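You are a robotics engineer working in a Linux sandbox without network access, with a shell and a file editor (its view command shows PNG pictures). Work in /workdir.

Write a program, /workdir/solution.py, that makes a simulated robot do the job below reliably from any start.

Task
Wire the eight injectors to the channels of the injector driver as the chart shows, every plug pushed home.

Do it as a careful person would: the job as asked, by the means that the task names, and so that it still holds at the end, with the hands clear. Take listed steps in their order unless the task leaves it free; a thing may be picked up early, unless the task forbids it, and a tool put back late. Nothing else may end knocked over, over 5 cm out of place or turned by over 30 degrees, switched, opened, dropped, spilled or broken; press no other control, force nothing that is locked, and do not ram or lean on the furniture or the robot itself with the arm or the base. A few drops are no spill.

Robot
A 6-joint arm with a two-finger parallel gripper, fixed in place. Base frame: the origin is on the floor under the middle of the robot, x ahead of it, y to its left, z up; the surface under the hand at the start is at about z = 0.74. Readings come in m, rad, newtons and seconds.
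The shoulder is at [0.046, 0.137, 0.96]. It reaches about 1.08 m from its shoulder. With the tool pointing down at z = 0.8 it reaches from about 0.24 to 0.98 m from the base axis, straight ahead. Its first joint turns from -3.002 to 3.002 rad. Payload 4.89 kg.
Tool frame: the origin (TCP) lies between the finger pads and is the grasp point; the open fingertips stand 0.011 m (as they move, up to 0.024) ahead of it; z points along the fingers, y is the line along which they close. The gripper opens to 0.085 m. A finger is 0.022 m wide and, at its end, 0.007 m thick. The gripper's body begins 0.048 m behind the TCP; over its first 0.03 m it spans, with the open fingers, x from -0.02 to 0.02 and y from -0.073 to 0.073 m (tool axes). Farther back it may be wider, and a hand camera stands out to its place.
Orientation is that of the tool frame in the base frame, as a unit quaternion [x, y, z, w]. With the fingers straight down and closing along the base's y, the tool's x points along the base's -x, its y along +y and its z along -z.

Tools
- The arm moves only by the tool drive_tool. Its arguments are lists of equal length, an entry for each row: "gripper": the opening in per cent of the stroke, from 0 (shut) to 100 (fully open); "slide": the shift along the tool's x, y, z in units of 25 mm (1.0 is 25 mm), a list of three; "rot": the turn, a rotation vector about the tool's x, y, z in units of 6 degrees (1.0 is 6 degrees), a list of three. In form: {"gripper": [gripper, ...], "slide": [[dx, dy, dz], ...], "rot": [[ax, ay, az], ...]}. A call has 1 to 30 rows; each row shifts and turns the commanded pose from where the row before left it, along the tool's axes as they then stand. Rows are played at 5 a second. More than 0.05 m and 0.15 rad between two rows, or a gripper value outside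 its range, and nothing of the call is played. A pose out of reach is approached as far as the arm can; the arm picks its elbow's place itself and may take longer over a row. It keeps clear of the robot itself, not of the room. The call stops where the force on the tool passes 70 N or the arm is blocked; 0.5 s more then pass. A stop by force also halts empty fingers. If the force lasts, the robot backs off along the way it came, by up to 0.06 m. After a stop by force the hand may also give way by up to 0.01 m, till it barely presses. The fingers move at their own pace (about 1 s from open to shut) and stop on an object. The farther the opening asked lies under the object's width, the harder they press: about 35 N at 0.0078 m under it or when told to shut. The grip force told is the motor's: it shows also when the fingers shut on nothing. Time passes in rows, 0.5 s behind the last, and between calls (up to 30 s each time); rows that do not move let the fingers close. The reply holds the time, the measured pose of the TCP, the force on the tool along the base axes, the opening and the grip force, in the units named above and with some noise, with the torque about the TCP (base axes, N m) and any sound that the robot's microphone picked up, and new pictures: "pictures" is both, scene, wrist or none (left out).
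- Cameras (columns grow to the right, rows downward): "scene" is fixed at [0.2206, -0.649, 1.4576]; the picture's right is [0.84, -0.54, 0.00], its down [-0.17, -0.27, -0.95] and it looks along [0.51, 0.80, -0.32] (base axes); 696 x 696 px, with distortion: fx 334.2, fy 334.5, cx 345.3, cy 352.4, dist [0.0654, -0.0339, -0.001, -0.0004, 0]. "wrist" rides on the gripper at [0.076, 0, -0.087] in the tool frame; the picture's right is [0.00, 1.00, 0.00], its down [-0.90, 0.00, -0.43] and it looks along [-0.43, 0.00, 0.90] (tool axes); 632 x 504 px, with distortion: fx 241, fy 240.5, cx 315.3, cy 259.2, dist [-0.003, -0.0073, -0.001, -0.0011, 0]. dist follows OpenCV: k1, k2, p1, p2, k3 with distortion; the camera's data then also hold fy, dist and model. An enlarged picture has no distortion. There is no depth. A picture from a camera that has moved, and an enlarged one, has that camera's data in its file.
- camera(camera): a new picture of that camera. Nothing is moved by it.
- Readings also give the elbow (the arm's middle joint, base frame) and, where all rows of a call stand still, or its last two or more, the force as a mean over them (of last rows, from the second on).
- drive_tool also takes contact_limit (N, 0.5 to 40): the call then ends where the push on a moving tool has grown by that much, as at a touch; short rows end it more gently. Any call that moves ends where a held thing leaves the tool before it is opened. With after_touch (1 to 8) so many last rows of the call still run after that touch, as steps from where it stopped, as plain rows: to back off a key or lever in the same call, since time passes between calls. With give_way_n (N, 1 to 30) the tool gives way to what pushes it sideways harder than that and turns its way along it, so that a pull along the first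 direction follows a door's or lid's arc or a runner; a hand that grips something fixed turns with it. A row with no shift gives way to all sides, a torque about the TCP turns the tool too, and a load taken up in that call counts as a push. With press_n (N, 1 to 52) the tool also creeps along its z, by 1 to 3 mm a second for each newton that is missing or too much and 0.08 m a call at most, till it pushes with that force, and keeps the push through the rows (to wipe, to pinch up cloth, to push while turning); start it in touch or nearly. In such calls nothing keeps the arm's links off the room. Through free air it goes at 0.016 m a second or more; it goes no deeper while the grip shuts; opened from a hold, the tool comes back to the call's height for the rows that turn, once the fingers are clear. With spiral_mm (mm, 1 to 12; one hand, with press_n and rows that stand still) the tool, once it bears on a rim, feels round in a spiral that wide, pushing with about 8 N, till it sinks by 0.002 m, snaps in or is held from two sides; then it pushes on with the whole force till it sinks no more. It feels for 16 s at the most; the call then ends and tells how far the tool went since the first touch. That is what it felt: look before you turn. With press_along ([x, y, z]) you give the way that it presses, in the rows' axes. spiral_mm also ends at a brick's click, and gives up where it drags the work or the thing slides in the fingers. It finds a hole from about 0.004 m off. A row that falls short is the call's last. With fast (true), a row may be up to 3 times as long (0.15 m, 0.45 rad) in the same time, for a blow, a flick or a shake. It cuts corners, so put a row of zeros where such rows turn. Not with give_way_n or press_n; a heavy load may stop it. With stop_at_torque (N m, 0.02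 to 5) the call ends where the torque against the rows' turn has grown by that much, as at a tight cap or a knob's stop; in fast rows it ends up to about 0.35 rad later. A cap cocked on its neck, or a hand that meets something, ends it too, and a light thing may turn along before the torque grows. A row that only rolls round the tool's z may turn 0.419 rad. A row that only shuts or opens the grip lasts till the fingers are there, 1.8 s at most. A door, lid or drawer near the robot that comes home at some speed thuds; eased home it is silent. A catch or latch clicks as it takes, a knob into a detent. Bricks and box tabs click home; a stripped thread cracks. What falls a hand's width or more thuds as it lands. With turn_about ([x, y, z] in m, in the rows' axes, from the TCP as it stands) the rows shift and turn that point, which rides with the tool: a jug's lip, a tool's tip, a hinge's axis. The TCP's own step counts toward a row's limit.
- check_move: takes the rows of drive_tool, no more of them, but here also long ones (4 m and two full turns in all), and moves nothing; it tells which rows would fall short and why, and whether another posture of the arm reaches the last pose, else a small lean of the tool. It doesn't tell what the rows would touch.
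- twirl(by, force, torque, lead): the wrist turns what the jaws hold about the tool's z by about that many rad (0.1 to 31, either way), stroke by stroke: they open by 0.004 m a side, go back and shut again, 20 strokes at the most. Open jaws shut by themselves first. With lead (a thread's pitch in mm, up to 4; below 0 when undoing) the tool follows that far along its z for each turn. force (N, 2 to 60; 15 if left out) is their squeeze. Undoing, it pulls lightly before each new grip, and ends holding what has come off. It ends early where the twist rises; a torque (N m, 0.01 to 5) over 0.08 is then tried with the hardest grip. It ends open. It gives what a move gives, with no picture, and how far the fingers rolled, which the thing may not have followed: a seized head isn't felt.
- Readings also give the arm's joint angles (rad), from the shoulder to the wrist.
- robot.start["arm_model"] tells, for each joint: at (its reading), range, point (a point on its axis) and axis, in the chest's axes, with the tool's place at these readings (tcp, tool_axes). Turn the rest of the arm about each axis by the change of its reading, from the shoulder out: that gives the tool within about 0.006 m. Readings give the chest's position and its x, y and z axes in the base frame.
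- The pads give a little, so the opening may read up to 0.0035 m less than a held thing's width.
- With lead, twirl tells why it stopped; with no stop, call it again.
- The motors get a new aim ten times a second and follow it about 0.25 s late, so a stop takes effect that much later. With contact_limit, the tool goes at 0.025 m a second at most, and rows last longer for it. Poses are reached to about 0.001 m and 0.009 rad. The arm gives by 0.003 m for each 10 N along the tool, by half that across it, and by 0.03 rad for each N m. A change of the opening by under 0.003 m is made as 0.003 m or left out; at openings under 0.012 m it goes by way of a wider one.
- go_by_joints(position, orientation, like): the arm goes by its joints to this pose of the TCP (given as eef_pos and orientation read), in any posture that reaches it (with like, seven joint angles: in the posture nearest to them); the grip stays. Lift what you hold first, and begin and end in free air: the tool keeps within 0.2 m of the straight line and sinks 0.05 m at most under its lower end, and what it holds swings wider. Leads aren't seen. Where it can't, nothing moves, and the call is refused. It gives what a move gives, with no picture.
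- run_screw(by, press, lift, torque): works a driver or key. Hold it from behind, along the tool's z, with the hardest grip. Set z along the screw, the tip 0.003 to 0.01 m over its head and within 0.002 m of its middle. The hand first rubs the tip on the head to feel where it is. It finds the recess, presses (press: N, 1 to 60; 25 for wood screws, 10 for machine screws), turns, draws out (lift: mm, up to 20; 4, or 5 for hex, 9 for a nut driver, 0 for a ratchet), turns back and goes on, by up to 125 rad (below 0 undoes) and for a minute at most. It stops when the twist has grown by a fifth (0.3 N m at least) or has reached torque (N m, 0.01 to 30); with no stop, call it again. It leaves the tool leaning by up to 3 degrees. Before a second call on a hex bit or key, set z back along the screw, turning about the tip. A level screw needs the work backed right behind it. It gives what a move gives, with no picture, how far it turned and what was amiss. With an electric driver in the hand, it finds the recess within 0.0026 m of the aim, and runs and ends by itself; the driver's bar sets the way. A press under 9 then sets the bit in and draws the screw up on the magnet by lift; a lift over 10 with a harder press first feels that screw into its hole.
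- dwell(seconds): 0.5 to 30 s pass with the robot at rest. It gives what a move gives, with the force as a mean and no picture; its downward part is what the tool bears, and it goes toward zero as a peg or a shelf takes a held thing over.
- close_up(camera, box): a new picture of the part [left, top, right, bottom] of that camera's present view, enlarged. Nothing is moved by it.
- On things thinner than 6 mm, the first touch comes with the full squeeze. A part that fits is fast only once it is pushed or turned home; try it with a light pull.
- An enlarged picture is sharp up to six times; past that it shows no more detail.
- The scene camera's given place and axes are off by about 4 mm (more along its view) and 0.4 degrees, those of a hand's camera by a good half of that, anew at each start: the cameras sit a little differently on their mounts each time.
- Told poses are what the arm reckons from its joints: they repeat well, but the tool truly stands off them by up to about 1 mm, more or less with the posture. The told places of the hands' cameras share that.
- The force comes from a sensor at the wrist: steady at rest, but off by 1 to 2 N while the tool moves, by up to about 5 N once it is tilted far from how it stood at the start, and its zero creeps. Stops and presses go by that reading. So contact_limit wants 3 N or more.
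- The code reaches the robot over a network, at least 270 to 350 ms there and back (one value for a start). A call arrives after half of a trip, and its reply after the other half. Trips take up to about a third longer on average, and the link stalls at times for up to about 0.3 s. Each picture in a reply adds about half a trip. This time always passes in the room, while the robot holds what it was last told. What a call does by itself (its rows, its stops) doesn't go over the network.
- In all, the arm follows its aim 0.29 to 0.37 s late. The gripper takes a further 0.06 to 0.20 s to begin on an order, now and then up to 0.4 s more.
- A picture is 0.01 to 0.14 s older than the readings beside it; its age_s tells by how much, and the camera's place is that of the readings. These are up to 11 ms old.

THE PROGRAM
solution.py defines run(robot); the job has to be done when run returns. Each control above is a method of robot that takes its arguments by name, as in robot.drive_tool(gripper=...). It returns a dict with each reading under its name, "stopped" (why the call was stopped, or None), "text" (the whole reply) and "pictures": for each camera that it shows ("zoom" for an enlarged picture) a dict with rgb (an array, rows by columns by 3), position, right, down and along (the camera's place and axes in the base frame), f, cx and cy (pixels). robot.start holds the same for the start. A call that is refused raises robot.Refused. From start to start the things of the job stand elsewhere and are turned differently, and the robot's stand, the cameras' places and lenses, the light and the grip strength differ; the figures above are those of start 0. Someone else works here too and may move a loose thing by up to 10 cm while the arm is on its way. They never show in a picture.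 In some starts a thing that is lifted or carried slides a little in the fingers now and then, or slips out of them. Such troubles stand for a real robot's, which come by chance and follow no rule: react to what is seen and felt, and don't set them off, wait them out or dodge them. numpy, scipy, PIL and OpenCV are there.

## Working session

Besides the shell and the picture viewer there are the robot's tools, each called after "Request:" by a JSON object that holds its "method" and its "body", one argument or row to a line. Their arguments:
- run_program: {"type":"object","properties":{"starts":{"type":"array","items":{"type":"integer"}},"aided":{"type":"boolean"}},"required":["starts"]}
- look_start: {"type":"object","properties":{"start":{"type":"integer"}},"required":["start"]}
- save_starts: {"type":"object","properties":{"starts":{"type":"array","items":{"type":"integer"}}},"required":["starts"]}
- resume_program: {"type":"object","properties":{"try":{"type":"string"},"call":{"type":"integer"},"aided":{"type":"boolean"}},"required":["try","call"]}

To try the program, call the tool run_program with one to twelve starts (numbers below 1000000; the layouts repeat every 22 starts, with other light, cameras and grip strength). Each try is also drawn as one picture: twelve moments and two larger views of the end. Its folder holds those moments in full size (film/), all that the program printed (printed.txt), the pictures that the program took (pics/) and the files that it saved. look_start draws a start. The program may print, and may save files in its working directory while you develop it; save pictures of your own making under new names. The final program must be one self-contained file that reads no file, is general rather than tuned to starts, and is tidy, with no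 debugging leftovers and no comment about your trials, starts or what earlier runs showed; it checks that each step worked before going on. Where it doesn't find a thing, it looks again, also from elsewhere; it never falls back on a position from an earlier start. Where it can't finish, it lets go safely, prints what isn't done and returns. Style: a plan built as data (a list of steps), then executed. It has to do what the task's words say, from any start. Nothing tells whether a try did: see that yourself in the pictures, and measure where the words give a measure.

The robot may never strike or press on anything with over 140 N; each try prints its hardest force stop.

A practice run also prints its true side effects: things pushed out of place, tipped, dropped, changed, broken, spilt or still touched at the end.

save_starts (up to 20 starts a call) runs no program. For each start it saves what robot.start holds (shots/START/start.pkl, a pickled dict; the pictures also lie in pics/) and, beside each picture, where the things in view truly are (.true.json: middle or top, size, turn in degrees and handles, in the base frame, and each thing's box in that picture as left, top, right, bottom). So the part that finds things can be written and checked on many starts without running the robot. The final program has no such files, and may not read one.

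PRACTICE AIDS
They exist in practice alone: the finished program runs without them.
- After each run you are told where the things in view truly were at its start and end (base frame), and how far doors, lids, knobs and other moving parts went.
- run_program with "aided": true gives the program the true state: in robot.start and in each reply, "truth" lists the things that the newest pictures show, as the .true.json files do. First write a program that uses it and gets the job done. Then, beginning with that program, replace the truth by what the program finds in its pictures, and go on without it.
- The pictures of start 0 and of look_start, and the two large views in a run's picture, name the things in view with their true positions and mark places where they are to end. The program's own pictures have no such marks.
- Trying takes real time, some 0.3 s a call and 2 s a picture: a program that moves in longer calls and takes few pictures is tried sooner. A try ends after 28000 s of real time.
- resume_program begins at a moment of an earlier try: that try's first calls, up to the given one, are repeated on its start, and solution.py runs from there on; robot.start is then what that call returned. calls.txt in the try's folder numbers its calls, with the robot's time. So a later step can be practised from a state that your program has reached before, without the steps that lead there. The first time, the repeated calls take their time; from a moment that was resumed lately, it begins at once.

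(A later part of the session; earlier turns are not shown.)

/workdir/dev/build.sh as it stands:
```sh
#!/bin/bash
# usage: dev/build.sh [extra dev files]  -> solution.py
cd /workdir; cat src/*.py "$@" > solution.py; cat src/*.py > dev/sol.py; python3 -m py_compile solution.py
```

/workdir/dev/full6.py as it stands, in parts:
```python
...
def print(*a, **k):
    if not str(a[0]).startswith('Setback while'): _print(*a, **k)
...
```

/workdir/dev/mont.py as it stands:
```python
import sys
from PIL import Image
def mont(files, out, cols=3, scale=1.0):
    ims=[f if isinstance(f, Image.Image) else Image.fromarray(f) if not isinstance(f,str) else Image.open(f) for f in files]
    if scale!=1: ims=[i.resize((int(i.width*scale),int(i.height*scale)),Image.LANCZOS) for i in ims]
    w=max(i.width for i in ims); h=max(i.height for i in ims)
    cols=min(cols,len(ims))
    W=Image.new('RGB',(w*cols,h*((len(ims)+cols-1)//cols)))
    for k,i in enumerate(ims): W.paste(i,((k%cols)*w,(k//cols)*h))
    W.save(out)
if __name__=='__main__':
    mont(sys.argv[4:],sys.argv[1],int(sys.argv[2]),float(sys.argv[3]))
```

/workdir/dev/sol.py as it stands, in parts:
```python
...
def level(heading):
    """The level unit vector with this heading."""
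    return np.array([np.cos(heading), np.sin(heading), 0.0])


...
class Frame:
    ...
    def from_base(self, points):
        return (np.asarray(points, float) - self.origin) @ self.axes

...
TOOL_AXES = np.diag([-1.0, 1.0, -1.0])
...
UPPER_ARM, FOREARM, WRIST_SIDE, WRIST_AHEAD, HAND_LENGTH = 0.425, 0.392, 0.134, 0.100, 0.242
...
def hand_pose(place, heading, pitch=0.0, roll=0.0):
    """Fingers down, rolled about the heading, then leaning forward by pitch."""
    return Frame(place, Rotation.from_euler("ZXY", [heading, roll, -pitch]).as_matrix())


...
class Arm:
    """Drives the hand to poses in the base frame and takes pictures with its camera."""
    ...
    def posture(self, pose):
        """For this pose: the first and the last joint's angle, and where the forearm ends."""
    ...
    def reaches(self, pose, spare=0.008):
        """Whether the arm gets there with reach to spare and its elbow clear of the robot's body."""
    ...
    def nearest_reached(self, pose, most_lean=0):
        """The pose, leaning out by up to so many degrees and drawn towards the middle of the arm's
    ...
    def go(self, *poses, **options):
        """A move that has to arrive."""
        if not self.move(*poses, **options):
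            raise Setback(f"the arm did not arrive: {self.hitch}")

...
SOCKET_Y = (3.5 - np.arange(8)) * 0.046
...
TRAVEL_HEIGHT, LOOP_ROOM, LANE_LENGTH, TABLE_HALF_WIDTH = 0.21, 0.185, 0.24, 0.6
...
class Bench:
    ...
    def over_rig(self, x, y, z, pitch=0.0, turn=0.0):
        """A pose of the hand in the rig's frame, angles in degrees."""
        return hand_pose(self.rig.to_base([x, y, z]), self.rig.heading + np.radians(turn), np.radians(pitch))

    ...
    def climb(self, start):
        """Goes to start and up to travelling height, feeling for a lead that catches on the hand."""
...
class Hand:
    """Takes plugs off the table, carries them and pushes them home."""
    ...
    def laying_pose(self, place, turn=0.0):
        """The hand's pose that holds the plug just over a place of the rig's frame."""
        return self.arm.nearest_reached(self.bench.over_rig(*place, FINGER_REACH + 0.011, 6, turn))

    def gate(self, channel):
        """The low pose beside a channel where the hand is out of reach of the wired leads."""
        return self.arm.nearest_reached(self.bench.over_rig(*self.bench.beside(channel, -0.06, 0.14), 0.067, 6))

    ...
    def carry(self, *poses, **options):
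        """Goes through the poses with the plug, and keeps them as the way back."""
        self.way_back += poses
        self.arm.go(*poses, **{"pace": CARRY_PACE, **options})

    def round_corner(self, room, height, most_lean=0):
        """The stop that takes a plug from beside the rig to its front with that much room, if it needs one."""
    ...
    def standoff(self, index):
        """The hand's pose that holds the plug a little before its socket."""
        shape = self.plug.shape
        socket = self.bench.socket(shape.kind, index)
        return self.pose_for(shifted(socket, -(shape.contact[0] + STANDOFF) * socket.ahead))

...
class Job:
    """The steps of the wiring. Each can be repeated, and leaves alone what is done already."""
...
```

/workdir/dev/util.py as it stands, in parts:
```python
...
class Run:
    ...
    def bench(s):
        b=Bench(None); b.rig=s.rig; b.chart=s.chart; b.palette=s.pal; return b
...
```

Request:
{"method": "resume_program", "body": {
  "try": "030_start142",
  "call": 260
}}

```text
start 142: the program ran to its end; ended at 494 s after 13 calls; force stops 0; side effects: none; picture: runs/032_start142/film.png
truly, at the start (base frame, m): red injector lead middle [0.555, -0.06, 0.744]; red pin plug middle [0.46, -0.109, 0.746], turned 116.0 degrees; red flat plug middle [0.481, -0.145, 0.746], turned 116.0 degrees; blue injector lead middle [0.582, 0.035, 0.743]; blue pin plug middle [0.494, -0.036, 0.746], turned 140.0 degrees; blue flat plug middle [0.528, -0.061, 0.746], turned 140.0 degrees; yellow injector lead middle [0.733, -0.02, 0.743]; yellow pin plug middle [0.68, -0.121, 0.746], turned 163.0 degrees; yellow flat plug middle [0.721, -0.13, 0.746], turned 163.0 degrees; green injector lead middle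 [0.746, -0.253, 0.743]; green pin plug middle [0.712, -0.361, 0.746], turned 173.0 degrees; green flat plug middle [0.754, -0.363, 0.746], turned 173.0 degrees; white injector lead middle [0.173, -0.413, 0.743]; white pin plug middle [0.209, -0.306, 0.746], turned -29.0 degrees; white flat plug middle [0.244, -0.329, 0.746], turned -29.0 degrees; orange injector lead middle [0.15, -0.524, 0.743]
truly, at the end (base frame, m): red injector lead middle [0.033, -0.593, 0.745]; red pin plug middle [0.108, -0.517, 0.751], turned 132.0 degrees; red flat plug middle [0.136, -0.561, 0.746], turned 140.0 degrees; blue injector lead middle [0.582, 0.036, 0.743]; blue pin plug middle [0.494, -0.036, 0.746], turned 140.0 degrees; blue flat plug middle [0.528, -0.061, 0.746], turned 140.0 degrees; yellow injector lead middle [0.733, -0.02, 0.743]; yellow pin plug middle [0.68, -0.121, 0.746], turned 163.0 degrees; yellow flat plug middle [0.721, -0.13, 0.746], turned 163.0 degrees; green injector lead middle [0.746, -0.253, 0.743]; green pin plug middle [0.712, -0.361, 0.746], turned 173.0 degrees; green flat plug middle [0.754, -0.363, 0.746], turned 173.0 degrees; white injector lead middle [0.419, -0.226, 0.847]; white pin plug middle [0.45, -0.262, 0.77], turned -135.0 degrees; white flat plug middle [0.544, -0.291, 0.886], turned -135.0 degrees; orange injector lead middle [0.398, -0.243, 0.849]
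snaps; 0; pops; 0; thuds; 1
```

```bash
cd /workdir && cat $(ls -d runs/*_start142 | tail -1)/trace.txt | cut -c1-1000
```

```text
   0.0 c0 p-1 scene cam [0.0507, -0.4999, 1.297]
 484.2 c2 p-1    mv experiment [-126, -336, 470] 70 F [-0.2, 0.4, -0.3] w 13.0 it fell short
 484.2 c2 p-1 t: 484.2 | eef_pos: [0.1147, -0.434, 1.21] | orientation: [-0.214, 0.976, 0.011, 0.05] | force: [0.1, 0.4, -0.3] | ft_torque: [-0.04, 0.04, -0.01] | width: 0.013 | grip_force: 42.4 | joint angles: [-1.805, -0.141, 0.0, 1.515, 1.311, 1.491, -2.238] | elbow: [0.0811, 0.056, 1.3811] | out of reach, approached as far as the arm can: row 23 (row 23: the arm would meet the robot's body; short by 0.004 m and 0.0 rad) | joints allow a turn about the tool's z of: [5.236, -0.698] | chest position: [0.0, -0.0001, 0.96] | chest axes: [[1.0, -0.0001, 0.0], [0.0001, 1.0, 0.0], [0.0, 0.0, 1.0]]
 486.1 c3 p-1    mv experiment [-80, -456, 440] 70 F [-0.8, 0.6, 0.3] w 13.0 
 486.1 c3 p-1 t: 486.1 | eef_pos: [0.0623, -0.5513, 1.1802] | orientation: [-0.214, 0.976, 0.011, 0.05] | force: [-0.1, 1.0, 0.3] | ft_torque: [-0.15, 0.0, -0.02] | width: 0.013 | grip_force: 42.9 | joint angles: [-1.848, 0.134, 0.0, 1.319, 1.386, 1.492, -2.281] | elbow: [0.0509, -0.056, 1.381] | joints allow a turn about the tool's z of: [5.236, -0.698] | chest position: [0.0, -0.0001, 0.96] | chest axes: [[1.0, 0.0, 0.0], [0.0, 1.0, 0.0], [0.0, 0.0, 1.0]]
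 486.1 c4 p-1 [1. 0. 0.] every row is in reach
 486.1 c5 p-1 [0. 1. 0.] every row is in reach
 486.1 c6 p-1 [0. 0. 1.] every row is in reach
 486.1 c7 p-1 [-1. -0. -0.] would fall short: row 4 (row 4: the arm would meet the robot's body; short by 0.014 m and 0.0 rad; no clear posture reaches the last pose from here; it does with the tool turned by [-0.105, 0.244, 0.0] rad about the base axes)
 486.1 c8 p-1 [-0. -1. -0.] every row is in reach
 486.1 c9 p-1 [-0. -0. -1.] every row is in reach
 489.5 c10 p-1    mv experiment [-80, -456, 339] 70 F [-0.2, 0.5, -0.2] w 13.0 
 489.5 c10 p-1 t: 489.5 | eef_pos: [0.0625, -0.5516, 1.0791] | orientation: [-0.213, 0.976, 0.01, 0.05] | force: [0.2, 0.5, -0.2] | ft_torque: [-0.07, 0.03, 0.0] | width: 0.013 | grip_force: 42.6 | joint angles: [-1.847, 0.136, 0.0, 1.574, 1.644, 1.492, -2.281] | elbow: [0.0511, -0.057, 1.3809] | joints allow a turn about the tool's z of: [5.236, -0.698] | chest position: [0.0, -0.0001, 0.96] | chest axes: [[1.0, 0.0, 0.0], [0.0, 1.0, 0.0], [0.0, 0.0, 1.0]]
 493.0 c11 p-1    mv view_from [-17, 16, 286] 0 F [-0.2, 0.2, 0.3] w 85.3 heard: thud 
```

```bash
cd /workdir && cat > dev/exp_body.py <<'EOF'

import re, json
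def run(robot):
    arm = Arm(robot); out = []
    arm.go(hand_pose([0.55, 0.0, 1.15], 0.0))
    for sign in (-1, 1):
        for z in (0.77, 0.95, 1.1, 1.27):
            for r in (0.25, 0.3, 0.35, 0.4, 0.45, 0.5, 0.6, 0.7):
                az = sign * np.radians(np.r_[0, np.arange(5, 150, 5)])
                steps = [arm.pose] + [hand_pose([0.06 + r*np.cos(a), r*np.sin(a), z], a*0.6) for a in az]
                pairs = list(zip(steps, steps[1:]))
                try:
                    t = robot.check_move(gripper=[100]*len(pairs), slide=[(TOOL_AXES @ a.from_base(b.origin) / 0.025).tolist() for a, b in pairs],
                        rot=[(TOOL_AXES @ Rotation.from_matrix(a.axes.T @ b.axes).as_rotvec(degrees=True) / 6).tolist() for a, b in pairs])['text']
                except robot.Refused as e: t = 'REFUSED ' + str(e)
                out.append((sign, z, r, t))
    json.dump(out, open('body.json', 'w'))
EOF
dev/build.sh dev/exp_body.py
```

```text
(no output)
```

Request:
{"method": "run_program", "body": {
  "starts": [10],
  "aided": true
}}

```text
start 10: the program ran to its end; ended at 25 s after 65 calls; force stops 0; side effects: none; picture: runs/033_start10/film.png
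truly, at the start (base frame, m): red injector lead middle [0.555, -0.06, 0.744]; red pin plug middle [0.46, -0.109, 0.746], turned 116.0 degrees; red flat plug middle [0.481, -0.145, 0.746], turned 116.0 degrees; blue injector lead middle [0.582, 0.035, 0.743]; blue pin plug middle [0.494, -0.036, 0.746], turned 140.0 degrees; blue flat plug middle [0.528, -0.061, 0.746], turned 140.0 degrees; yellow injector lead middle [0.733, -0.02, 0.743]; yellow pin plug middle [0.68, -0.121, 0.746], turned 163.0 degrees; yellow flat plug middle [0.721, -0.13, 0.746], turned 163.0 degrees; green injector lead middle [0.746, -0.253, 0.743]; green pin plug middle [0.712, -0.361, 0.746], turned 173.0 degrees; green flat plug middle [0.754, -0.363, 0.746], turned 173.0 degrees; white injector lead middle [0.173, -0.413, 0.743]; white pin plug middle [0.209, -0.306, 0.746], turned -29.0 degrees; white flat plug middle [0.244, -0.329, 0.746], turned -29.0 degrees; orange injector lead middle [0.15, -0.524, 0.743]
truly, at the end (base frame, m): red injector lead middle [0.555, -0.06, 0.744]; red pin plug middle [0.46, -0.109, 0.746], turned 116.0 degrees; red flat plug middle [0.481, -0.145, 0.746], turned 116.0 degrees; blue injector lead middle [0.582, 0.035, 0.743]; blue pin plug middle [0.494, -0.036, 0.746], turned 140.0 degrees; blue flat plug middle [0.528, -0.061, 0.746], turned 140.0 degrees; yellow injector lead middle [0.733, -0.02, 0.743]; yellow pin plug middle [0.68, -0.121, 0.746], turned 163.0 degrees; yellow flat plug middle [0.721, -0.13, 0.746], turned 163.0 degrees; green injector lead middle [0.746, -0.253, 0.743]; green pin plug middle [0.712, -0.361, 0.746], turned 173.0 degrees; green flat plug middle [0.754, -0.363, 0.746], turned 173.0 degrees; white injector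 lead middle [0.173, -0.413, 0.743]; white pin plug middle [0.209, -0.306, 0.746], turned -29.0 degrees; white flat plug middle [0.244, -0.329, 0.746], turned -29.0 degrees; orange injector lead middle [0.15, -0.524, 0.743]
```

```bash
cd /workdir && python3 - <<'EOF'
import json,glob
f=sorted(glob.glob('runs/*_start10/body.json'))[-1]; print(f)
for s,z,r,t in json.load(open(f)): print(s,z,r,t[:150].replace('would fall short: ','').replace("the arm would meet the robot's body",'BODY'))
EOF
```

```text
runs/033_start10/body.json
-1 0.77 0.25 row 1, 2, 3, 4, 5, 6, 7, 8, 9, 10, 11, 12, 13, 14, 15, 16, 17, 18, 19, 20, 21, 22, 23, 24, 25, 26, 27, 28, 29, 30 (row 1: the arm wo
-1 0.77 0.3 row 19, 20, 21, 22, 23, 24, 25, 26, 27, 28, 29, 30 (row 19: BODY; short by 0.023 m and 0.052 rad; no 
-1 0.77 0.35 row 18, 19, 20, 21, 22, 23, 24, 25, 26, 27, 28, 29, 30 (row 18: BODY; short by 0.011 m and 0.017 rad;
-1 0.77 0.4 row 19, 20, 21, 22, 23, 24, 25, 26, 27, 28, 29, 30 (row 19: BODY; short by 0.006 m and 0.0 rad; no cl
-1 0.77 0.45 row 20, 21, 22, 23, 24, 25, 26, 27, 28, 29, 30 (row 20: BODY; short by 0.02 m and 0.017 rad; no clear
-1 0.77 0.5 row 20, 21, 22, 23, 24, 25, 26, 27, 28, 29, 30 (row 20: BODY; short by 0.018 m and 0.017 rad; no clea
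-1 0.77 0.6 row 22, 23, 24, 25, 26, 27, 28, 29, 30 (row 22: BODY; short by 0.055 m and 0.07 rad; no clear posture
-1 0.77 0.7 row 23, 24, 25, 26, 27, 28, 29, 30 (row 23: BODY; short by 0.027 m and 0.017 rad; no clear posture re
-1 0.95 0.25 row 23, 24, 25, 26, 27, 28, 29, 30 (row 23: BODY; short by 0.025 m and 0.052 rad; no clear posture re
-1 0.95 0.3 row 19, 20, 21, 22, 23, 24, 25, 26, 27, 28, 29, 30 (row 19: BODY; short by 0.027 m and 0.052 rad; no 
-1 0.95 0.35 row 19, 20, 21, 22, 23, 24, 25, 26, 27, 28, 29, 30 (row 19: BODY; short by 0.031 m and 0.052 rad; no 
-1 0.95 0.4 row 19, 20, 21, 22, 23, 24, 25, 26, 27, 28, 29, 30 (row 19: BODY; short by 0.023 m and 0.035 rad; ano
-1 0.95 0.45 row 21, 22, 23, 24, 25, 26, 27, 28, 29, 30 (row 21: BODY; short by 0.037 m and 0.052 rad; another pos
-1 0.95 0.5 row 21, 22, 23, 24, 25, 26, 27, 28, 29, 30 (row 21: BODY; short by 0.008 m and 0.017 rad; another pos
-1 0.95 0.6 row 21, 22, 23, 24, 25, 26, 27, 28, 29, 30 (row 21: BODY; short by 0.041 m and 0.052 rad; no clear po
-1 0.95 0.7 row 22, 23, 24, 25, 26, 27, 28, 29, 30 (row 22: BODY; short by 0.05 m and 0.052 rad; no clear posture
-1 1.1 0.25 row 23, 24, 25, 26, 27, 28, 29, 30 (row 23: BODY; short by 0.025 m and 0.052 rad; no clear posture re
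-1 1.1 0.3 row 19, 20, 21, 22, 23, 24, 25, 26, 27, 28, 29, 30 (row 19: BODY; short by 0.027 m and 0.052 rad; no 
-1 1.1 0.35 row 19, 20, 21, 22, 23, 24, 25, 26, 27, 28, 29, 30 (row 19: BODY; short by 0.028 m and 0.052 rad; ano
-1 1.1 0.4 row 19, 20, 21, 22, 23, 24, 25, 26, 27, 28, 29, 30 (row 19: BODY; short by 0.025 m and 0.035 rad; ano
-1 1.1 0.45 row 20, 21, 22, 23, 24, 25, 26, 27, 28, 29, 30 (row 20: BODY; short by 0.007 m and 0.017 rad; another
-1 1.1 0.5 row 21, 22, 23, 24, 25, 26, 27, 28, 29, 30 (row 21: BODY; short by 0.007 m and 0.0 rad; another postu
-1 1.1 0.6 row 22, 23, 24, 25, 26, 27, 28, 29, 30 (row 22: BODY; short by 0.049 m and 0.052 rad; another posture
-1 1.1 0.7 row 22, 23, 24, 25, 26, 27, 28, 29, 30 (row 22: BODY; short by 0.064 m and 0.07 rad; no clear posture
-1 1.27 0.25 row 10, 11, 12, 13, 14, 15, 16, 17, 18, 19, 20, 21, 22, 23, 24, 25, 26, 27, 28, 29, 30 (row 10: BODY;
-1 1.27 0.3 row 11, 12, 13, 14, 15, 16, 17, 18, 19, 20, 21, 22, 23, 24, 25, 26, 27, 28, 29, 30 (row 11: BODY; sho
-1 1.27 0.35 row 14, 15, 16, 17, 18, 19, 20, 21, 22, 23, 24, 25, 26, 27, 28, 29, 30 (row 14: BODY; short by 0.018 
-1 1.27 0.4 row 16, 17, 18, 19, 20, 21, 22, 23, 24, 25, 26, 27, 28, 29, 30 (row 16: BODY; short by 0.035 m and 0.
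-1 1.27 0.45 row 17, 18, 19, 20, 21, 22, 23, 24, 25, 26, 27, 28, 29, 30 (row 17: BODY; short by 0.037 m and 0.052 
-1 1.27 0.5 row 18, 19, 20, 21, 22, 23, 24, 25, 26, 27, 28, 29, 30 (row 18: BODY; short by 0.041 m and 0.052 rad;
-1 1.27 0.6 row 21, 22, 23, 24, 25, 26, 27, 28, 29, 30 (row 21: BODY; short by 0.032 m and 0.035 rad; no clear po
-1 1.27 0.7 row 22, 23, 24, 25, 26, 27, 28, 29, 30 (row 22: BODY; short by 0.017 m and 0.017 rad; no clear postur
1 0.77 0.25 row 1, 2, 3, 4, 5, 6, 7, 8, 9, 10, 11, 12, 13, 14, 15, 16, 17, 18, 19, 20, 21, 22, 23, 24, 25, 26, 27, 28, 29, 30 (row 1: the arm wo
1 0.77 0.3 every row is in reach
1 0.77 0.35 every row is in reach
1 0.77 0.4 every row is in reach
1 0.77 0.45 row 30 (row 30: BODY; short by 0.016 m and 0.017 rad; no clear posture reaches the last pose from her
1 0.77 0.5 row 30 (row 30: BODY; short by 0.035 m and 0.035 rad; no clear posture reaches the last pose from her
1 0.77 0.6 row 29, 30 (row 29: BODY; short by 0.024 m and 0.017 rad; no clear posture reaches the last pose from
1 0.77 0.7 row 29, 30 (row 29: BODY; short by 0.057 m and 0.052 rad; no clear posture reaches the last pose from
1 0.95 0.25 row 14, 15, 16, 17, 18, 19, 20, 21, 22, 23, 24, 25, 26, 27, 28, 29, 30 (row 14: BODY; short by 0.023 
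1 0.95 0.3 row 13, 14, 15, 16, 17, 18, 19, 20, 21, 22, 23, 24, 25, 26, 27, 28, 29, 30 (row 13: BODY; short by 0.
1 0.95 0.35 row 15, 16, 17, 18, 19, 20, 21, 22, 23, 24, 25, 26, 27, 28, 29, 30 (row 15: BODY; short by 0.023 m an
1 0.95 0.4 row 24, 25, 26, 27, 28, 29, 30 (row 24: BODY; short by 0.032 m and 0.052 rad; no clear posture reache
1 0.95 0.45 row 27, 28, 29, 30 (row 27: BODY; short by 0.021 m and 0.035 rad; no clear posture reaches the last p
1 0.95 0.5 row 29, 30 (row 29: BODY; short by 0.016 m and 0.017 rad; no clear posture reaches the last pose from
1 0.95 0.6 row 29, 30 (row 29: BODY; short by 0.013 m and 0.017 rad; no clear posture reaches the last pose from
1 0.95 0.7 row 29, 30 (row 29: BODY; short by 0.048 m and 0.052 rad; no clear posture reaches the last pose from
1 1.1 0.25 row 14, 15, 16, 17, 18, 19, 20, 21, 22, 23, 24, 25, 26, 27, 28, 29, 30 (row 14: BODY; short by 0.023 
1 1.1 0.3 row 13, 14, 15, 16, 17, 18, 19, 20, 21, 22, 23, 24, 25, 26, 27, 28, 29, 30 (row 13: BODY; short by 0.
1 1.1 0.35 row 13, 14, 15, 16, 17, 18, 19, 20, 21, 22, 23, 24, 25, 26, 27, 28, 29, 30 (row 13: BODY; short by 0.
1 1.1 0.4 row 20, 21, 22, 23, 24, 25, 26, 27, 28, 29, 30 (row 20: BODY; short by 0.032 m and 0.052 rad; another
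1 1.1 0.45 row 24, 25, 26, 27, 28, 29, 30 (row 24: BODY; short by 0.031 m and 0.035 rad; another posture of the 
1 1.1 0.5 row 27, 28, 29, 30 (row 27: BODY; short by 0.025 m and 0.035 rad; another posture of the arm reaches 
1 1.1 0.6 row 29, 30 (row 29: BODY; short by 0.019 m and 0.017 rad; another posture of the arm reaches the last
1 1.1 0.7 row 29, 30 (row 29: BODY; short by 0.045 m and 0.052 rad; no clear posture reaches the last pose from
1 1.27 0.25 row 14, 15, 16, 17, 18, 19, 20, 21, 22, 23, 24, 25, 26, 27, 28, 29, 30 (row 14: BODY; short by 0.015 
1 1.27 0.3 row 13, 14, 15, 16, 17, 18, 19, 20, 21, 22, 23, 24, 25, 26, 27, 28, 29, 30 (row 13: BODY; short by 0.
1 1.27 0.35 row 14, 15, 16, 17, 18, 19, 20, 21, 22, 23, 24, 25, 26, 27, 28, 29, 30 (row 14: BODY; short by 0.015 
1 1.27 0.4 row 22, 23, 24, 25, 26, 27, 28, 29, 30 (row 22: BODY; short by 0.031 m and 0.052 rad; another posture
1 1.27 0.45 row 25, 26, 27, 28, 29, 30 (row 25: BODY; short by 0.013 m and 0.017 rad; another posture of the arm 
1 1.27 0.5 row 28, 29, 30 (row 28: BODY; short by 0.012 m and 0.017 rad; another posture of the arm reaches the 
1 1.27 0.6 row 29, 30 (row 29: BODY; short by 0.012 m and 0.017 rad; no clear posture reaches the last pose from
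1 1.27 0.7 row 29, 30 (row 29: BODY; short by 0.053 m and 0.052 rad; no clear posture reaches the last pose from
```

```bash
cd /workdir && cat > dev/t_body.py <<'EOF'
from util import *
import re
st=pickle.load(open('/workdir/shots/10/start.pkl','rb'))
class Rb: start=st
arm=Arm(Rb); print(arm.shoulder)
def parts(pose):
    base,tw,fe=arm.posture(pose); reach=np.linalg.norm(fe)
    bend = np.arccos(min(1,(UPPER_ARM ** 2 + reach ** 2 - FOREARM ** 2) / (2 * UPPER_ARM * reach))); lb = bend - np.arctan2(fe @ level(base), fe[2])
    return base, lb, reach, fe
for s,z,r,t in json.load(open('/workdir/runs/033_start10/body.json')):
    m=re.search(r'\(row (\d+):.*?short by ([\d.]+) m',t)
    az=s*np.radians(np.arange(0,150,.5)); ok=[arm.reaches(hand_pose([0.06+r*np.cos(a),r*np.sin(a),z],a*.6)) for a in az]
    mine=np.degrees(az[ok.index(False)]) if False in ok else None
    if not m or m[1]=='1': print(s,z,r,'-',mine); continue
    a=s*(np.radians(5*(int(m[1])-1))-float(m[2])/r)
    base,lb,reach,fe=parts(hand_pose([0.06+r*np.cos(a),r*np.sin(a),z],a*.6))
    print(s,z,r,'az %.0f mine %s | base %.0f lean %.2f reach %.2f'%(np.degrees(a),mine,np.degrees(base),lb,reach),(fe+arm.shoulder).round(2))
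EOF
cd dev; python3 t_body.py
```

```text
[0.0601 0.0001 0.96  ]
-1 0.77 0.25 - -0.0
-1 0.77 0.3 az -86 mine None | base -112 lean -0.10 reach 0.18 [-0.   -0.16  1.01]
-1 0.77 0.35 az -83 mine None | base -106 lean -0.19 reach 0.23 [-0.   -0.21  1.01]
-1 0.77 0.4 az -89 mine None | base -109 lean -0.27 reach 0.28 [-0.03 -0.26  1.01]
-1 0.77 0.45 az -92 mine None | base -110 lean -0.35 reach 0.33 [-0.05 -0.31  1.01]
-1 0.77 0.5 az -93 mine None | base -108 lean -0.43 reach 0.39 [-0.06 -0.36  1.01]
-1 0.77 0.6 az -100 mine None | base -113 lean -0.59 reach 0.49 [-0.13 -0.45  1.01]
-1 0.77 0.7 az -108 mine None | base -119 lean -0.76 reach 0.59 [-0.22 -0.51  1.01]
-1 0.95 0.25 az -104 mine -0.0 | base -137 lean 0.68 reach 0.26 [-0.02 -0.08  1.19]
-1 0.95 0.3 az -85 mine -0.0 | base -111 lean 0.48 reach 0.29 [-0.   -0.16  1.19]
-1 0.95 0.35 az -85 mine -16.0 | base -107 lean 0.31 reach 0.32 [-0.01 -0.21  1.19]
-1 0.95 0.4 az -87 mine None | base -106 lean 0.16 reach 0.36 [-0.02 -0.27  1.19]
-1 0.95 0.45 az -95 mine None | base -113 lean 0.03 reach 0.40 [-0.07 -0.3   1.19]
-1 0.95 0.5 az -99 mine None | base -115 lean -0.09 reach 0.45 [-0.1  -0.35  1.19]
-1 0.95 0.6 az -96 mine None | base -109 lean -0.32 reach 0.54 [-0.1  -0.46  1.19]
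-1 0.95 0.7 az -101 mine None | base -112 lean -0.54 reach 0.63 [-0.16 -0.54  1.19]
-1 1.1 0.25 az -104 mine -0.0 | base -137 lean 0.71 reach 0.40 [-0.02 -0.08  1.34]
-1 1.1 0.3 az -85 mine -0.0 | base -111 lean 0.55 reach 0.42 [-0.   -0.16  1.34]
-1 1.1 0.35 az -85 mine -6.000000000000001 | base -108 lean 0.41 reach 0.44 [-0.01 -0.21  1.34]
-1 1.1 0.4 az -86 mine -25.0 | base -106 lean 0.27 reach 0.47 [-0.02 -0.27  1.34]
-1 1.1 0.45 az -94 mine None | base -111 lean 0.14 reach 0.50 [-0.06 -0.31  1.34]
-1 1.1 0.5 az -99 mine None | base -115 lean 0.02 reach 0.54 [-0.1  -0.35  1.34]
-1 1.1 0.6 az -100 mine None | base -113 lean -0.22 reach 0.62 [-0.13 -0.45  1.34]
-1 1.1 0.7 az -100 mine None | base -111 lean -0.48 reach 0.70 [-0.15 -0.55  1.34]
-1 1.27 0.25 az -43 mine -0.0 | base -76 lean 0.57 reach 0.56 [ 0.09 -0.11  1.51]
-1 1.27 0.3 az -49 mine -0.0 | base -76 lean 0.45 reach 0.58 [ 0.1  -0.16  1.51]
-1 1.27 0.35 az -62 mine -13.0 | base -85 lean 0.33 reach 0.60 [ 0.08 -0.22  1.51]
-1 1.27 0.4 az -70 mine -43.0 | base -90 lean 0.21 reach 0.62 [ 0.06 -0.28  1.51]
-1 1.27 0.45 az -75 mine None | base -93 lean 0.10 reach 0.64 [ 0.04 -0.33  1.51]
-1 1.27 0.5 az -80 mine None | base -96 lean -0.03 reach 0.67 [ 0.02 -0.38  1.51]
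-1 1.27 0.6 az -97 mine None | base -110 lean -0.29 reach 0.73 [-0.1  -0.46  1.51]
-1 1.27 0.7 az -104 mine None | base -115 lean -0.66 reach 0.81 [-0.18 -0.53  1.51]
1 0.77 0.25 - 0.0
1 0.77 0.3 - None
1 0.77 0.35 - None
1 0.77 0.4 - None
1 0.77 0.45 az 143 mine None | base 126 lean -0.35 reach 0.33 [-0.13  0.27  1.01]
1 0.77 0.5 az 141 mine None | base 125 lean -0.43 reach 0.39 [-0.16  0.31  1.01]
1 0.77 0.6 az 138 mine None | base 125 lean -0.59 reach 0.49 [-0.22  0.4   1.01]
1 0.77 0.7 az 135 mine None | base 124 lean -0.76 reach 0.59 [-0.27  0.49  1.01]
1 0.95 0.25 az 60 mine 0.0 | base 27 lean 0.68 reach 0.26 [0.16 0.05 1.19]
1 0.95 0.3 az 58 mine 0.0 | base 31 lean 0.48 reach 0.29 [0.2  0.09 1.19]
1 0.95 0.35 az 66 mine 61.50000000000001 | base 44 lean 0.31 reach 0.32 [0.22 0.15 1.19]
1 0.95 0.4 az 110 mine None | base 91 lean 0.16 reach 0.36 [0.06 0.28 1.19]
1 0.95 0.45 az 127 mine None | base 110 lean 0.03 reach 0.40 [-0.05  0.31  1.19]
1 0.95 0.5 az 138 mine None | base 123 lean -0.09 reach 0.45 [-0.15  0.32  1.19]
1 0.95 0.6 az 139 mine None | base 126 lean -0.32 reach 0.54 [-0.22  0.39  1.19]
1 0.95 0.7 az 136 mine None | base 125 lean -0.54 reach 0.63 [-0.28  0.48  1.19]
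1 1.1 0.25 az 60 mine 0.0 | base 27 lean 0.71 reach 0.40 [0.16 0.05 1.34]
1 1.1 0.3 az 56 mine 0.0 | base 30 lean 0.55 reach 0.42 [0.21 0.08 1.34]
1 1.1 0.35 az 56 mine 51.0 | base 33 lean 0.41 reach 0.44 [0.25 0.12 1.34]
1 1.1 0.4 az 90 mine 64.0 | base 71 lean 0.27 reach 0.47 [0.15 0.26 1.34]
1 1.1 0.45 az 111 mine None | base 94 lean 0.14 reach 0.50 [0.04 0.33 1.34]
1 1.1 0.5 az 127 mine None | base 112 lean 0.02 reach 0.54 [-0.08  0.35  1.34]
1 1.1 0.6 az 138 mine None | base 125 lean -0.22 reach 0.62 [-0.22  0.4   1.34]
1 1.1 0.7 az 136 mine None | base 125 lean -0.48 reach 0.70 [-0.28  0.48  1.34]
1 1.27 0.25 az 62 mine 0.0 | base 29 lean 0.57 reach 0.56 [0.16 0.05 1.51]
1 1.27 0.3 az 59 mine 0.0 | base 32 lean 0.45 reach 0.58 [0.2  0.09 1.51]
1 1.27 0.35 az 63 mine 58.00000000000001 | base 40 lean 0.33 reach 0.60 [0.23 0.14 1.51]
1 1.27 0.4 az 101 mine 82.0 | base 81 lean 0.21 reach 0.62 [0.1  0.27 1.51]
1 1.27 0.45 az 118 mine None | base 101 lean 0.10 reach 0.64 [-0.    0.32  1.51]
1 1.27 0.5 az 134 mine None | base 118 lean -0.03 reach 0.67 [-0.12  0.34  1.51]
1 1.27 0.6 az 139 mine None | base 126 lean -0.29 reach 0.73 [-0.22  0.39  1.51]
1 1.27 0.7 az 136 mine None | base 125 lean -0.66 reach 0.81 [-0.27  0.48  1.51]
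```

```bash
cd /workdir
for d in runs/019_start* runs/021_start* runs/025_start* runs/030_start*; do python3 - $d <<'EOF'
import sys,re,numpy as np
d=sys.argv[1]; ch='-'; stops=[]; big=[]; regr={}; hf=''; t=0
for l in open(d+'/trace.txt'):
    m=re.search(r'STEP plug_(\w)\w+ (\w)',l)
    if m: ch=m[2]; st=m[1]
    try: t=float(l.split()[0])
    except: pass
    if 'mv climb' in l and 'changed by' in l: stops.append(ch)
    m=re.search(r'mv (\w+).*F \[(.*?)\]',l)
    if m and m[1] not in('advance','grip','enter','lay_down','rake','regrip','press'):
        f=np.linalg.norm(eval(m[2]))
        if f>6: big.append(f'{ch}:{m[1][:8]}{f:.0f}')
    m=re.search(r'grip \w+ (flat|nose|cord) plug True \[(.*?)\] (\S+)',l)
    if m and st=='i':
        regr[ch]=regr.get(ch,0)+1
        if ch=='H' and not hf: hf=m[2]+' h'+m[3]
print(d[5:].replace('start',''), int(t), 'stops',''.join(stops) or '-', 'F',' '.join(big[:5]) or '-', 'relay',''.join(k*(v-1) for k,v in regr.items())[:14] or '-', '| H', hf)
EOF
done
```

```text
019_11 884 stops - F - relay - | H -99, -410, 29 h-69
019_12 926 stops - F - relay D | H -37, -338, 30 h-37
019_14 848 stops - F - relay EF | H -22, -329, 30 h-28
019_15 1041 stops - F - relay - | H -102, -402, 29 h-49
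019_16 857 stops - F - relay - | H -96, -407, 29 h-68
019_17 842 stops - F - relay - | H -11, -320, 30 h-27
019_18 912 stops - F - relay - | H -11, -339, 29 h-32
019_19 1025 stops - F - relay F | H -112, -403, 30 h-47
019_20 962 stops CCB F - relay - | H -22, -336, 29 h-31
019_21 827 stops - F - relay F | H -31, -347, 30 h-38
021_110 953 stops - F - relay - | H -31, -338, 29 h-34
021_111 998 stops - F - relay - | H -81, -409, 30 h-67
021_112 837 stops - F - relay - | H -78, -386, 30 h-59
021_113 883 stops CC F - relay - | H -96, -405, 30 h-71
021_114 1081 stops CCB F - relay F | H -95, -463, 29 h-89
021_115 868 stops - F - relay E | H -30, -349, 29 h-39
021_116 892 stops CCB F - relay - | H -24, -341, 29 h-35
021_117 945 stops - F - relay - | H -98, -388, 30 h-65
021_118 1077 stops - F - relay EG | H -135, -275, 30 h-109
021_119 838 stops - F - relay - | H -38, -341, 30 h-36
021_120 901 stops - F - relay H | H -71, -192, 25 h6
021_121 851 stops - F - relay - | H -99, -409, 29 h-69
025_122 901 stops - F - relay - | H -37, -339, 30 h-36
025_123 998 stops - F - relay E | H -69, -340, 29 h-43
025_124 908 stops - F - relay E | H -22, -329, 30 h-29
025_125 1052 stops - F - relay DDDDDDDDDD | H 
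025_126 836 stops - F - relay - | H -28, -335, 29 h-33
025_127 868 stops - F - relay - | H -6, -318, 29 h-24
025_128 919 stops - F - relay B | H -11, -338, 29 h-32
025_129 909 stops - F - relay - | H 6, -329, 29 h-25
025_130 960 stops - F - relay - | H -23, -336, 30 h-32
025_131 869 stops - F - relay - | H -31, -347, 29 h-36
030_132 962 stops - F - relay - | H -198, -443, 29 h-119
030_133 1090 stops - F - relay - | H -130, -470, 29 h-92
030_134 1048 stops - F - relay - | H -198, -440, 29 h-122
030_135 1240 stops - F - relay GGG | H -155, -410, 29 h-105
030_136 1061 stops - F - relay G | H -200, -437, 29 h-125
030_137 934 stops - F - relay - | H -220, -414, 29 h-140
030_138 911 stops - F - relay - | H -210, -415, 30 h-138
030_139 3455 stops - F - relay AAAAAAAAAAAAAA | H -209, -443, 29 h-118
030_140 958 stops - F - relay - | H -161, -423, 29 h-140
030_141 901 stops - F - relay - | H -211, -412, 30 h-140
030_142 518 stops - F - relay - | H 
030_147 1078 stops - F - relay D | H -142, -471, 29 h-95
```

```bash
cd /workdir && cp -r src src_v30
cat dev/t_loop.py; cat > dev/exp_over.py <<'EOF'

def working_sides(wiring): return np.where(np.arange(8) < 4, 1, -1)
SWING = [(-0.03, -0.2, 0.21, 0)]
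def bring(self, channel, injector):
    arm = self.arm
    self.carry(*self.round_corner(0.07, 0.07))
    self.bench.climb(self.gate(channel))
    self.way_back = [self.laying_pose(self.resting_place), self.gate(channel), arm.aim]
    above = arm.nearest_reached(self.bench.over_rig(0.01, SOCKET_Y[injector], TRAVEL_HEIGHT, 6))
    self.carry(*[arm.nearest_reached(self.bench.over_rig(x, y, z, 6, t)) for x, y, z, t in SWING], above, self.standoff(injector), rest=1)
Hand.bring_to_injector = bring
_ch = Job.choose_plug
Job.choose_plug = lambda self, c: (_ch(self, c)[0], False)
def wiring_plan(job): return [('a', job.plug_channel, 3), ('b', job.plug_injector, 3)]
ROUNDS = 1
Job.report = lambda self: None
EOF
dev/build.sh dev/hooks.py dev/full5.py dev/exp_over.py
```

```text
from util import *
import re
Y0=float(os.environ.get("Y0",0.27))
# top views of the front of the rig at given steps: t_loop.py RUN starts step(s)
def pic_after(r, step, who=('view_from',)):
    for l in open(r.dir+'/trace.txt'):
        m=re.search(r' p(\d+) STEP '+step,l)
        if m: return [e for e in r.log[int(m[1])+1:] if e['who'][0] in who and e['who'][1]=='free_lane'][0]
if __name__=='__main__':
    ims=[]
    for s in sys.argv[2].split(','):
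        r=Run(f'{sys.argv[1]}_start{s}')
        for step in sys.argv[3].split(','):
            e=pic_after(r,step); v=r.view(e)
            im=v.flat(Frame(r.rig.to_base([0,0,0.06]),r.rig.axes),np.arange(0.09,-0.19,-0.001),np.arange(Y0,Y0-0.32,-0.001),v.rgb)[0].copy()
            cv2.putText(im,f"{s} {step[5:9]}{step[-1]}",(5,20),0,.6,(0,255,0),2); ims.append(im)
    mont(ims,'/workdir/pics/a.png',int(sys.argv[4]),1.0)
```

Request:
{"method": "run_program", "body": {
  "starts": [3,4,6,20],
  "aided": true
}}

```text
start 3: the program ran to its end; ended at 175 s after 93 calls; force stops 0; side effects: none; picture: runs/034_start3/film.png
truly, at the start (base frame, m): red injector lead middle [0.366, 0.379, 0.744]; red pin plug middle [0.449, 0.298, 0.746], turned -103.0 degrees; red flat plug middle [0.455, 0.34, 0.746], turned -103.0 degrees; blue injector lead middle [0.28, 0.456, 0.743]; blue pin plug middle [0.342, 0.36, 0.746], turned -137.0 degrees; blue flat plug middle [0.37, 0.391, 0.746], turned -137.0 degrees; yellow injector lead middle [0.389, 0.623, 0.743]; yellow pin plug middle [0.432, 0.518, 0.746], turned -147.0 degrees; yellow flat plug middle [0.466, 0.544, 0.746], turned -147.0 degrees; green injector lead middle [0.482, 0.71, 0.743]; green pin plug middle [0.498, 0.598, 0.746], turned -161.0 degrees; green flat plug middle [0.537, 0.614, 0.746], turned -161.0 degrees; white injector lead middle [0.686, -0.046, 0.743]; white pin plug middle [0.617, 0.045, 0.746], turned 26.0 degrees; white flat plug middle [0.656, 0.061, 0.746], turned 26.0 degrees; orange injector lead middle [0.835, -0.052, 0.743]
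truly, at the end (base frame, m): red injector lead middle [0.505, 0.299, 0.824]; red pin plug middle [0.58, 0.273, 0.77], turned -45.0 degrees; red flat plug middle [0.609, 0.367, 0.886], turned -45.0 degrees; blue injector lead middle [0.282, 0.429, 0.743]; blue pin plug middle [0.364, 0.334, 0.746], turned -132.0 degrees; blue flat plug middle [0.372, 0.391, 0.746], turned -141.0 degrees; yellow injector lead middle [0.389, 0.623, 0.743]; yellow pin plug middle [0.432, 0.518, 0.746], turned -147.0 degrees; yellow flat plug middle [0.466, 0.544, 0.746], turned -147.0 degrees; green injector lead middle [0.482, 0.71, 0.743]; green pin plug middle [0.498, 0.598, 0.746], turned -161.0 degrees; green flat plug middle [0.537, 0.614, 0.746], turned -161.0 degrees; white injector lead middle [0.686, -0.046, 0.743]; white pin plug middle [0.617, 0.045, 0.746], turned 26.0 degrees; white flat plug middle [0.656, 0.061, 0.746], turned 26.0 degrees; orange injector lead middle [0.835, -0.052, 0.743]
snaps; 2; pops; 0; thuds; 0; inje D p24: the fingers do not get at the red flat plug

start 4: the program ran to its end; ended at 117 s after 67 calls; force stops 0; side effects: none; picture: runs/034_start4/film.png
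truly, at the start (base frame, m): red injector lead middle [0.253, 0.358, 0.743]; red pin plug middle [0.356, 0.312, 0.746], turned -103.0 degrees; red flat plug middle [0.363, 0.353, 0.746], turned -104.0 degrees; blue injector lead middle [0.312, 0.543, 0.743]; blue pin plug middle [0.383, 0.454, 0.746], turned -131.0 degrees; blue flat plug middle [0.408, 0.488, 0.746], turned -131.0 degrees; yellow injector lead middle [0.347, 0.631, 0.743]; yellow pin plug middle [0.417, 0.544, 0.746], turned -133.0 degrees; yellow flat plug middle [0.436, 0.567, 0.746], turned -135.0 degrees; green injector lead middle [0.376, 0.696, 0.743]; green pin plug middle [0.468, 0.631, 0.746], turned -116.0 degrees; green flat plug middle [0.483, 0.667, 0.746], turned -115.0 degrees; white injector lead middle [0.817, -0.019, 0.744]; white pin plug middle [0.704, 0.003, 0.746], turned 70.0 degrees; white flat plug middle [0.724, 0.036, 0.746], turned 70.0 degrees; orange injector lead middle [0.708, 0.031, 0.747]
truly, at the end (base frame, m): red injector lead middle [0.472, 0.314, 0.824]; red pin plug middle [0.544, 0.308, 0.77], turned -45.0 degrees; red flat plug middle [0.573, 0.402, 0.886], turned -45.0 degrees; blue injector lead middle [0.312, 0.543, 0.743]; blue pin plug middle [0.383, 0.454, 0.746], turned -131.0 degrees; blue flat plug middle [0.408, 0.488, 0.746], turned -131.0 degrees; yellow injector lead middle [0.347, 0.631, 0.743]; yellow pin plug middle [0.417, 0.544, 0.746], turned -133.0 degrees; yellow flat plug middle [0.436, 0.567, 0.746], turned -135.0 degrees; green injector lead middle [0.376, 0.696, 0.743]; green pin plug middle [0.468, 0.631, 0.746], turned -116.0 degrees; green flat plug middle [0.483, 0.667, 0.746], turned -115.0 degrees; white injector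 lead middle [0.817, -0.019, 0.744]; white pin plug middle [0.704, 0.003, 0.746], turned 70.0 degrees; white flat plug middle [0.724, 0.036, 0.746], turned 70.0 degrees; orange injector lead middle [0.708, 0.031, 0.747]
snaps; 2; pops; 0; thuds; 0

start 6: the program ran to its end; ended at 124 s after 65 calls; force stops 0; side effects: none; picture: runs/034_start6/film.png
truly, at the start (base frame, m): red injector lead middle [0.226, 0.431, 0.743]; red pin plug middle [0.335, 0.399, 0.746], turned -96.0 degrees; red flat plug middle [0.336, 0.441, 0.746], turned -96.0 degrees; blue injector lead middle [0.272, 0.666, 0.743]; blue pin plug middle [0.339, 0.574, 0.746], turned -133.0 degrees; blue flat plug middle [0.366, 0.607, 0.746], turned -133.0 degrees; yellow injector lead middle [0.359, 0.7, 0.743]; yellow pin plug middle [0.426, 0.608, 0.746], turned -133.0 degrees; yellow flat plug middle [0.453, 0.641, 0.746], turned -133.0 degrees; green injector lead middle [0.413, 0.795, 0.743]; green pin plug middle [0.476, 0.701, 0.746], turned -135.0 degrees; green flat plug middle [0.504, 0.732, 0.746], turned -135.0 degrees; white injector lead middle [0.693, 0.16, 0.743]; white pin plug middle [0.604, 0.213, 0.746], turned 67.0 degrees; white flat plug middle [0.623, 0.25, 0.746], turned 66.0 degrees; orange injector lead middle [0.795, 0.15, 0.743]
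truly, at the end (base frame, m): red injector lead middle [0.472, 0.385, 0.823]; red pin plug middle [0.544, 0.379, 0.77], turned -45.0 degrees; red flat plug middle [0.573, 0.473, 0.886], turned -45.0 degrees; blue injector lead middle [0.272, 0.666, 0.743]; blue pin plug middle [0.339, 0.574, 0.746], turned -133.0 degrees; blue flat plug middle [0.366, 0.607, 0.746], turned -133.0 degrees; yellow injector lead middle [0.359, 0.7, 0.743]; yellow pin plug middle [0.426, 0.608, 0.746], turned -133.0 degrees; yellow flat plug middle [0.453, 0.641, 0.746], turned -133.0 degrees; green injector lead middle [0.413, 0.795, 0.743]; green pin plug middle [0.476, 0.701, 0.746], turned -135.0 degrees; green flat plug middle [0.504, 0.732, 0.746], turned -135.0 degrees; white injector lead middle [0.693, 0.16, 0.743]; white pin plug middle [0.604, 0.213, 0.746], turned 67.0 degrees; white flat plug middle [0.623, 0.25, 0.746], turned 66.0 degrees; orange injector lead middle [0.795, 0.15, 0.743]
snaps; 2; pops; 0; thuds; 0

start 20: the program ran to its end; ended at 130 s after 78 calls; force stops 0; side effects: none; picture: runs/034_start20/film.png
truly, at the start (base frame, m): red injector lead middle [0.318, 0.557, 0.744]; red pin plug middle [0.322, 0.444, 0.746], turned -167.0 degrees; red flat plug middle [0.363, 0.455, 0.746], turned -167.0 degrees; blue injector lead middle [0.285, 0.594, 0.744]; blue pin plug middle [0.385, 0.524, 0.747], turned -118.0 degrees; blue flat plug middle [0.385, 0.572, 0.747], turned -121.0 degrees; yellow injector lead middle [0.377, 0.668, 0.743]; yellow pin plug middle [0.447, 0.578, 0.746], turned -132.0 degrees; yellow flat plug middle [0.472, 0.612, 0.746], turned -132.0 degrees; green injector lead middle [0.509, 0.77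, 0.743]; green pin plug middle [0.543, 0.661, 0.746], turned -152.0 degrees; green flat plug middle [0.578, 0.684, 0.746], turned -152.0 degrees; white injector lead middle [0.759, 0.131, 0.743]; white pin plug middle [0.661, 0.189, 0.746], turned 49.0 degrees; white flat plug middle [0.691, 0.218, 0.746], turned 49.0 degrees; orange injector lead middle [0.854, 0.026, 0.743]
truly, at the end (base frame, m): red injector lead middle [0.318, 0.557, 0.744]; red pin plug middle [0.322, 0.444, 0.746], turned -167.0 degrees; red flat plug middle [0.363, 0.455, 0.746], turned -167.0 degrees; blue injector lead middle [0.285, 0.593, 0.744]; blue pin plug middle [0.385, 0.524, 0.747], turned -118.0 degrees; blue flat plug middle [0.385, 0.572, 0.747], turned -121.0 degrees; yellow injector lead middle [0.507, 0.348, 0.824]; yellow pin plug middle [0.58, 0.344, 0.77], turned -45.0 degrees; yellow flat plug middle [0.609, 0.438, 0.887], turned -45.0 degrees; green injector lead middle [0.509, 0.77, 0.743]; green pin plug middle [0.543, 0.661, 0.746], turned -152.0 degrees; green flat plug middle [0.578, 0.684, 0.746], turned -152.0 degrees; white injector lead middle [0.759, 0.131, 0.743]; white pin plug middle [0.661, 0.189, 0.746], turned 49.0 degrees; white flat plug middle [0.691, 0.218, 0.746], turned 49.0 degrees; orange injector lead middle [0.854, 0.026, 0.743]
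snaps; 2; pops; 0; thuds; 0
```

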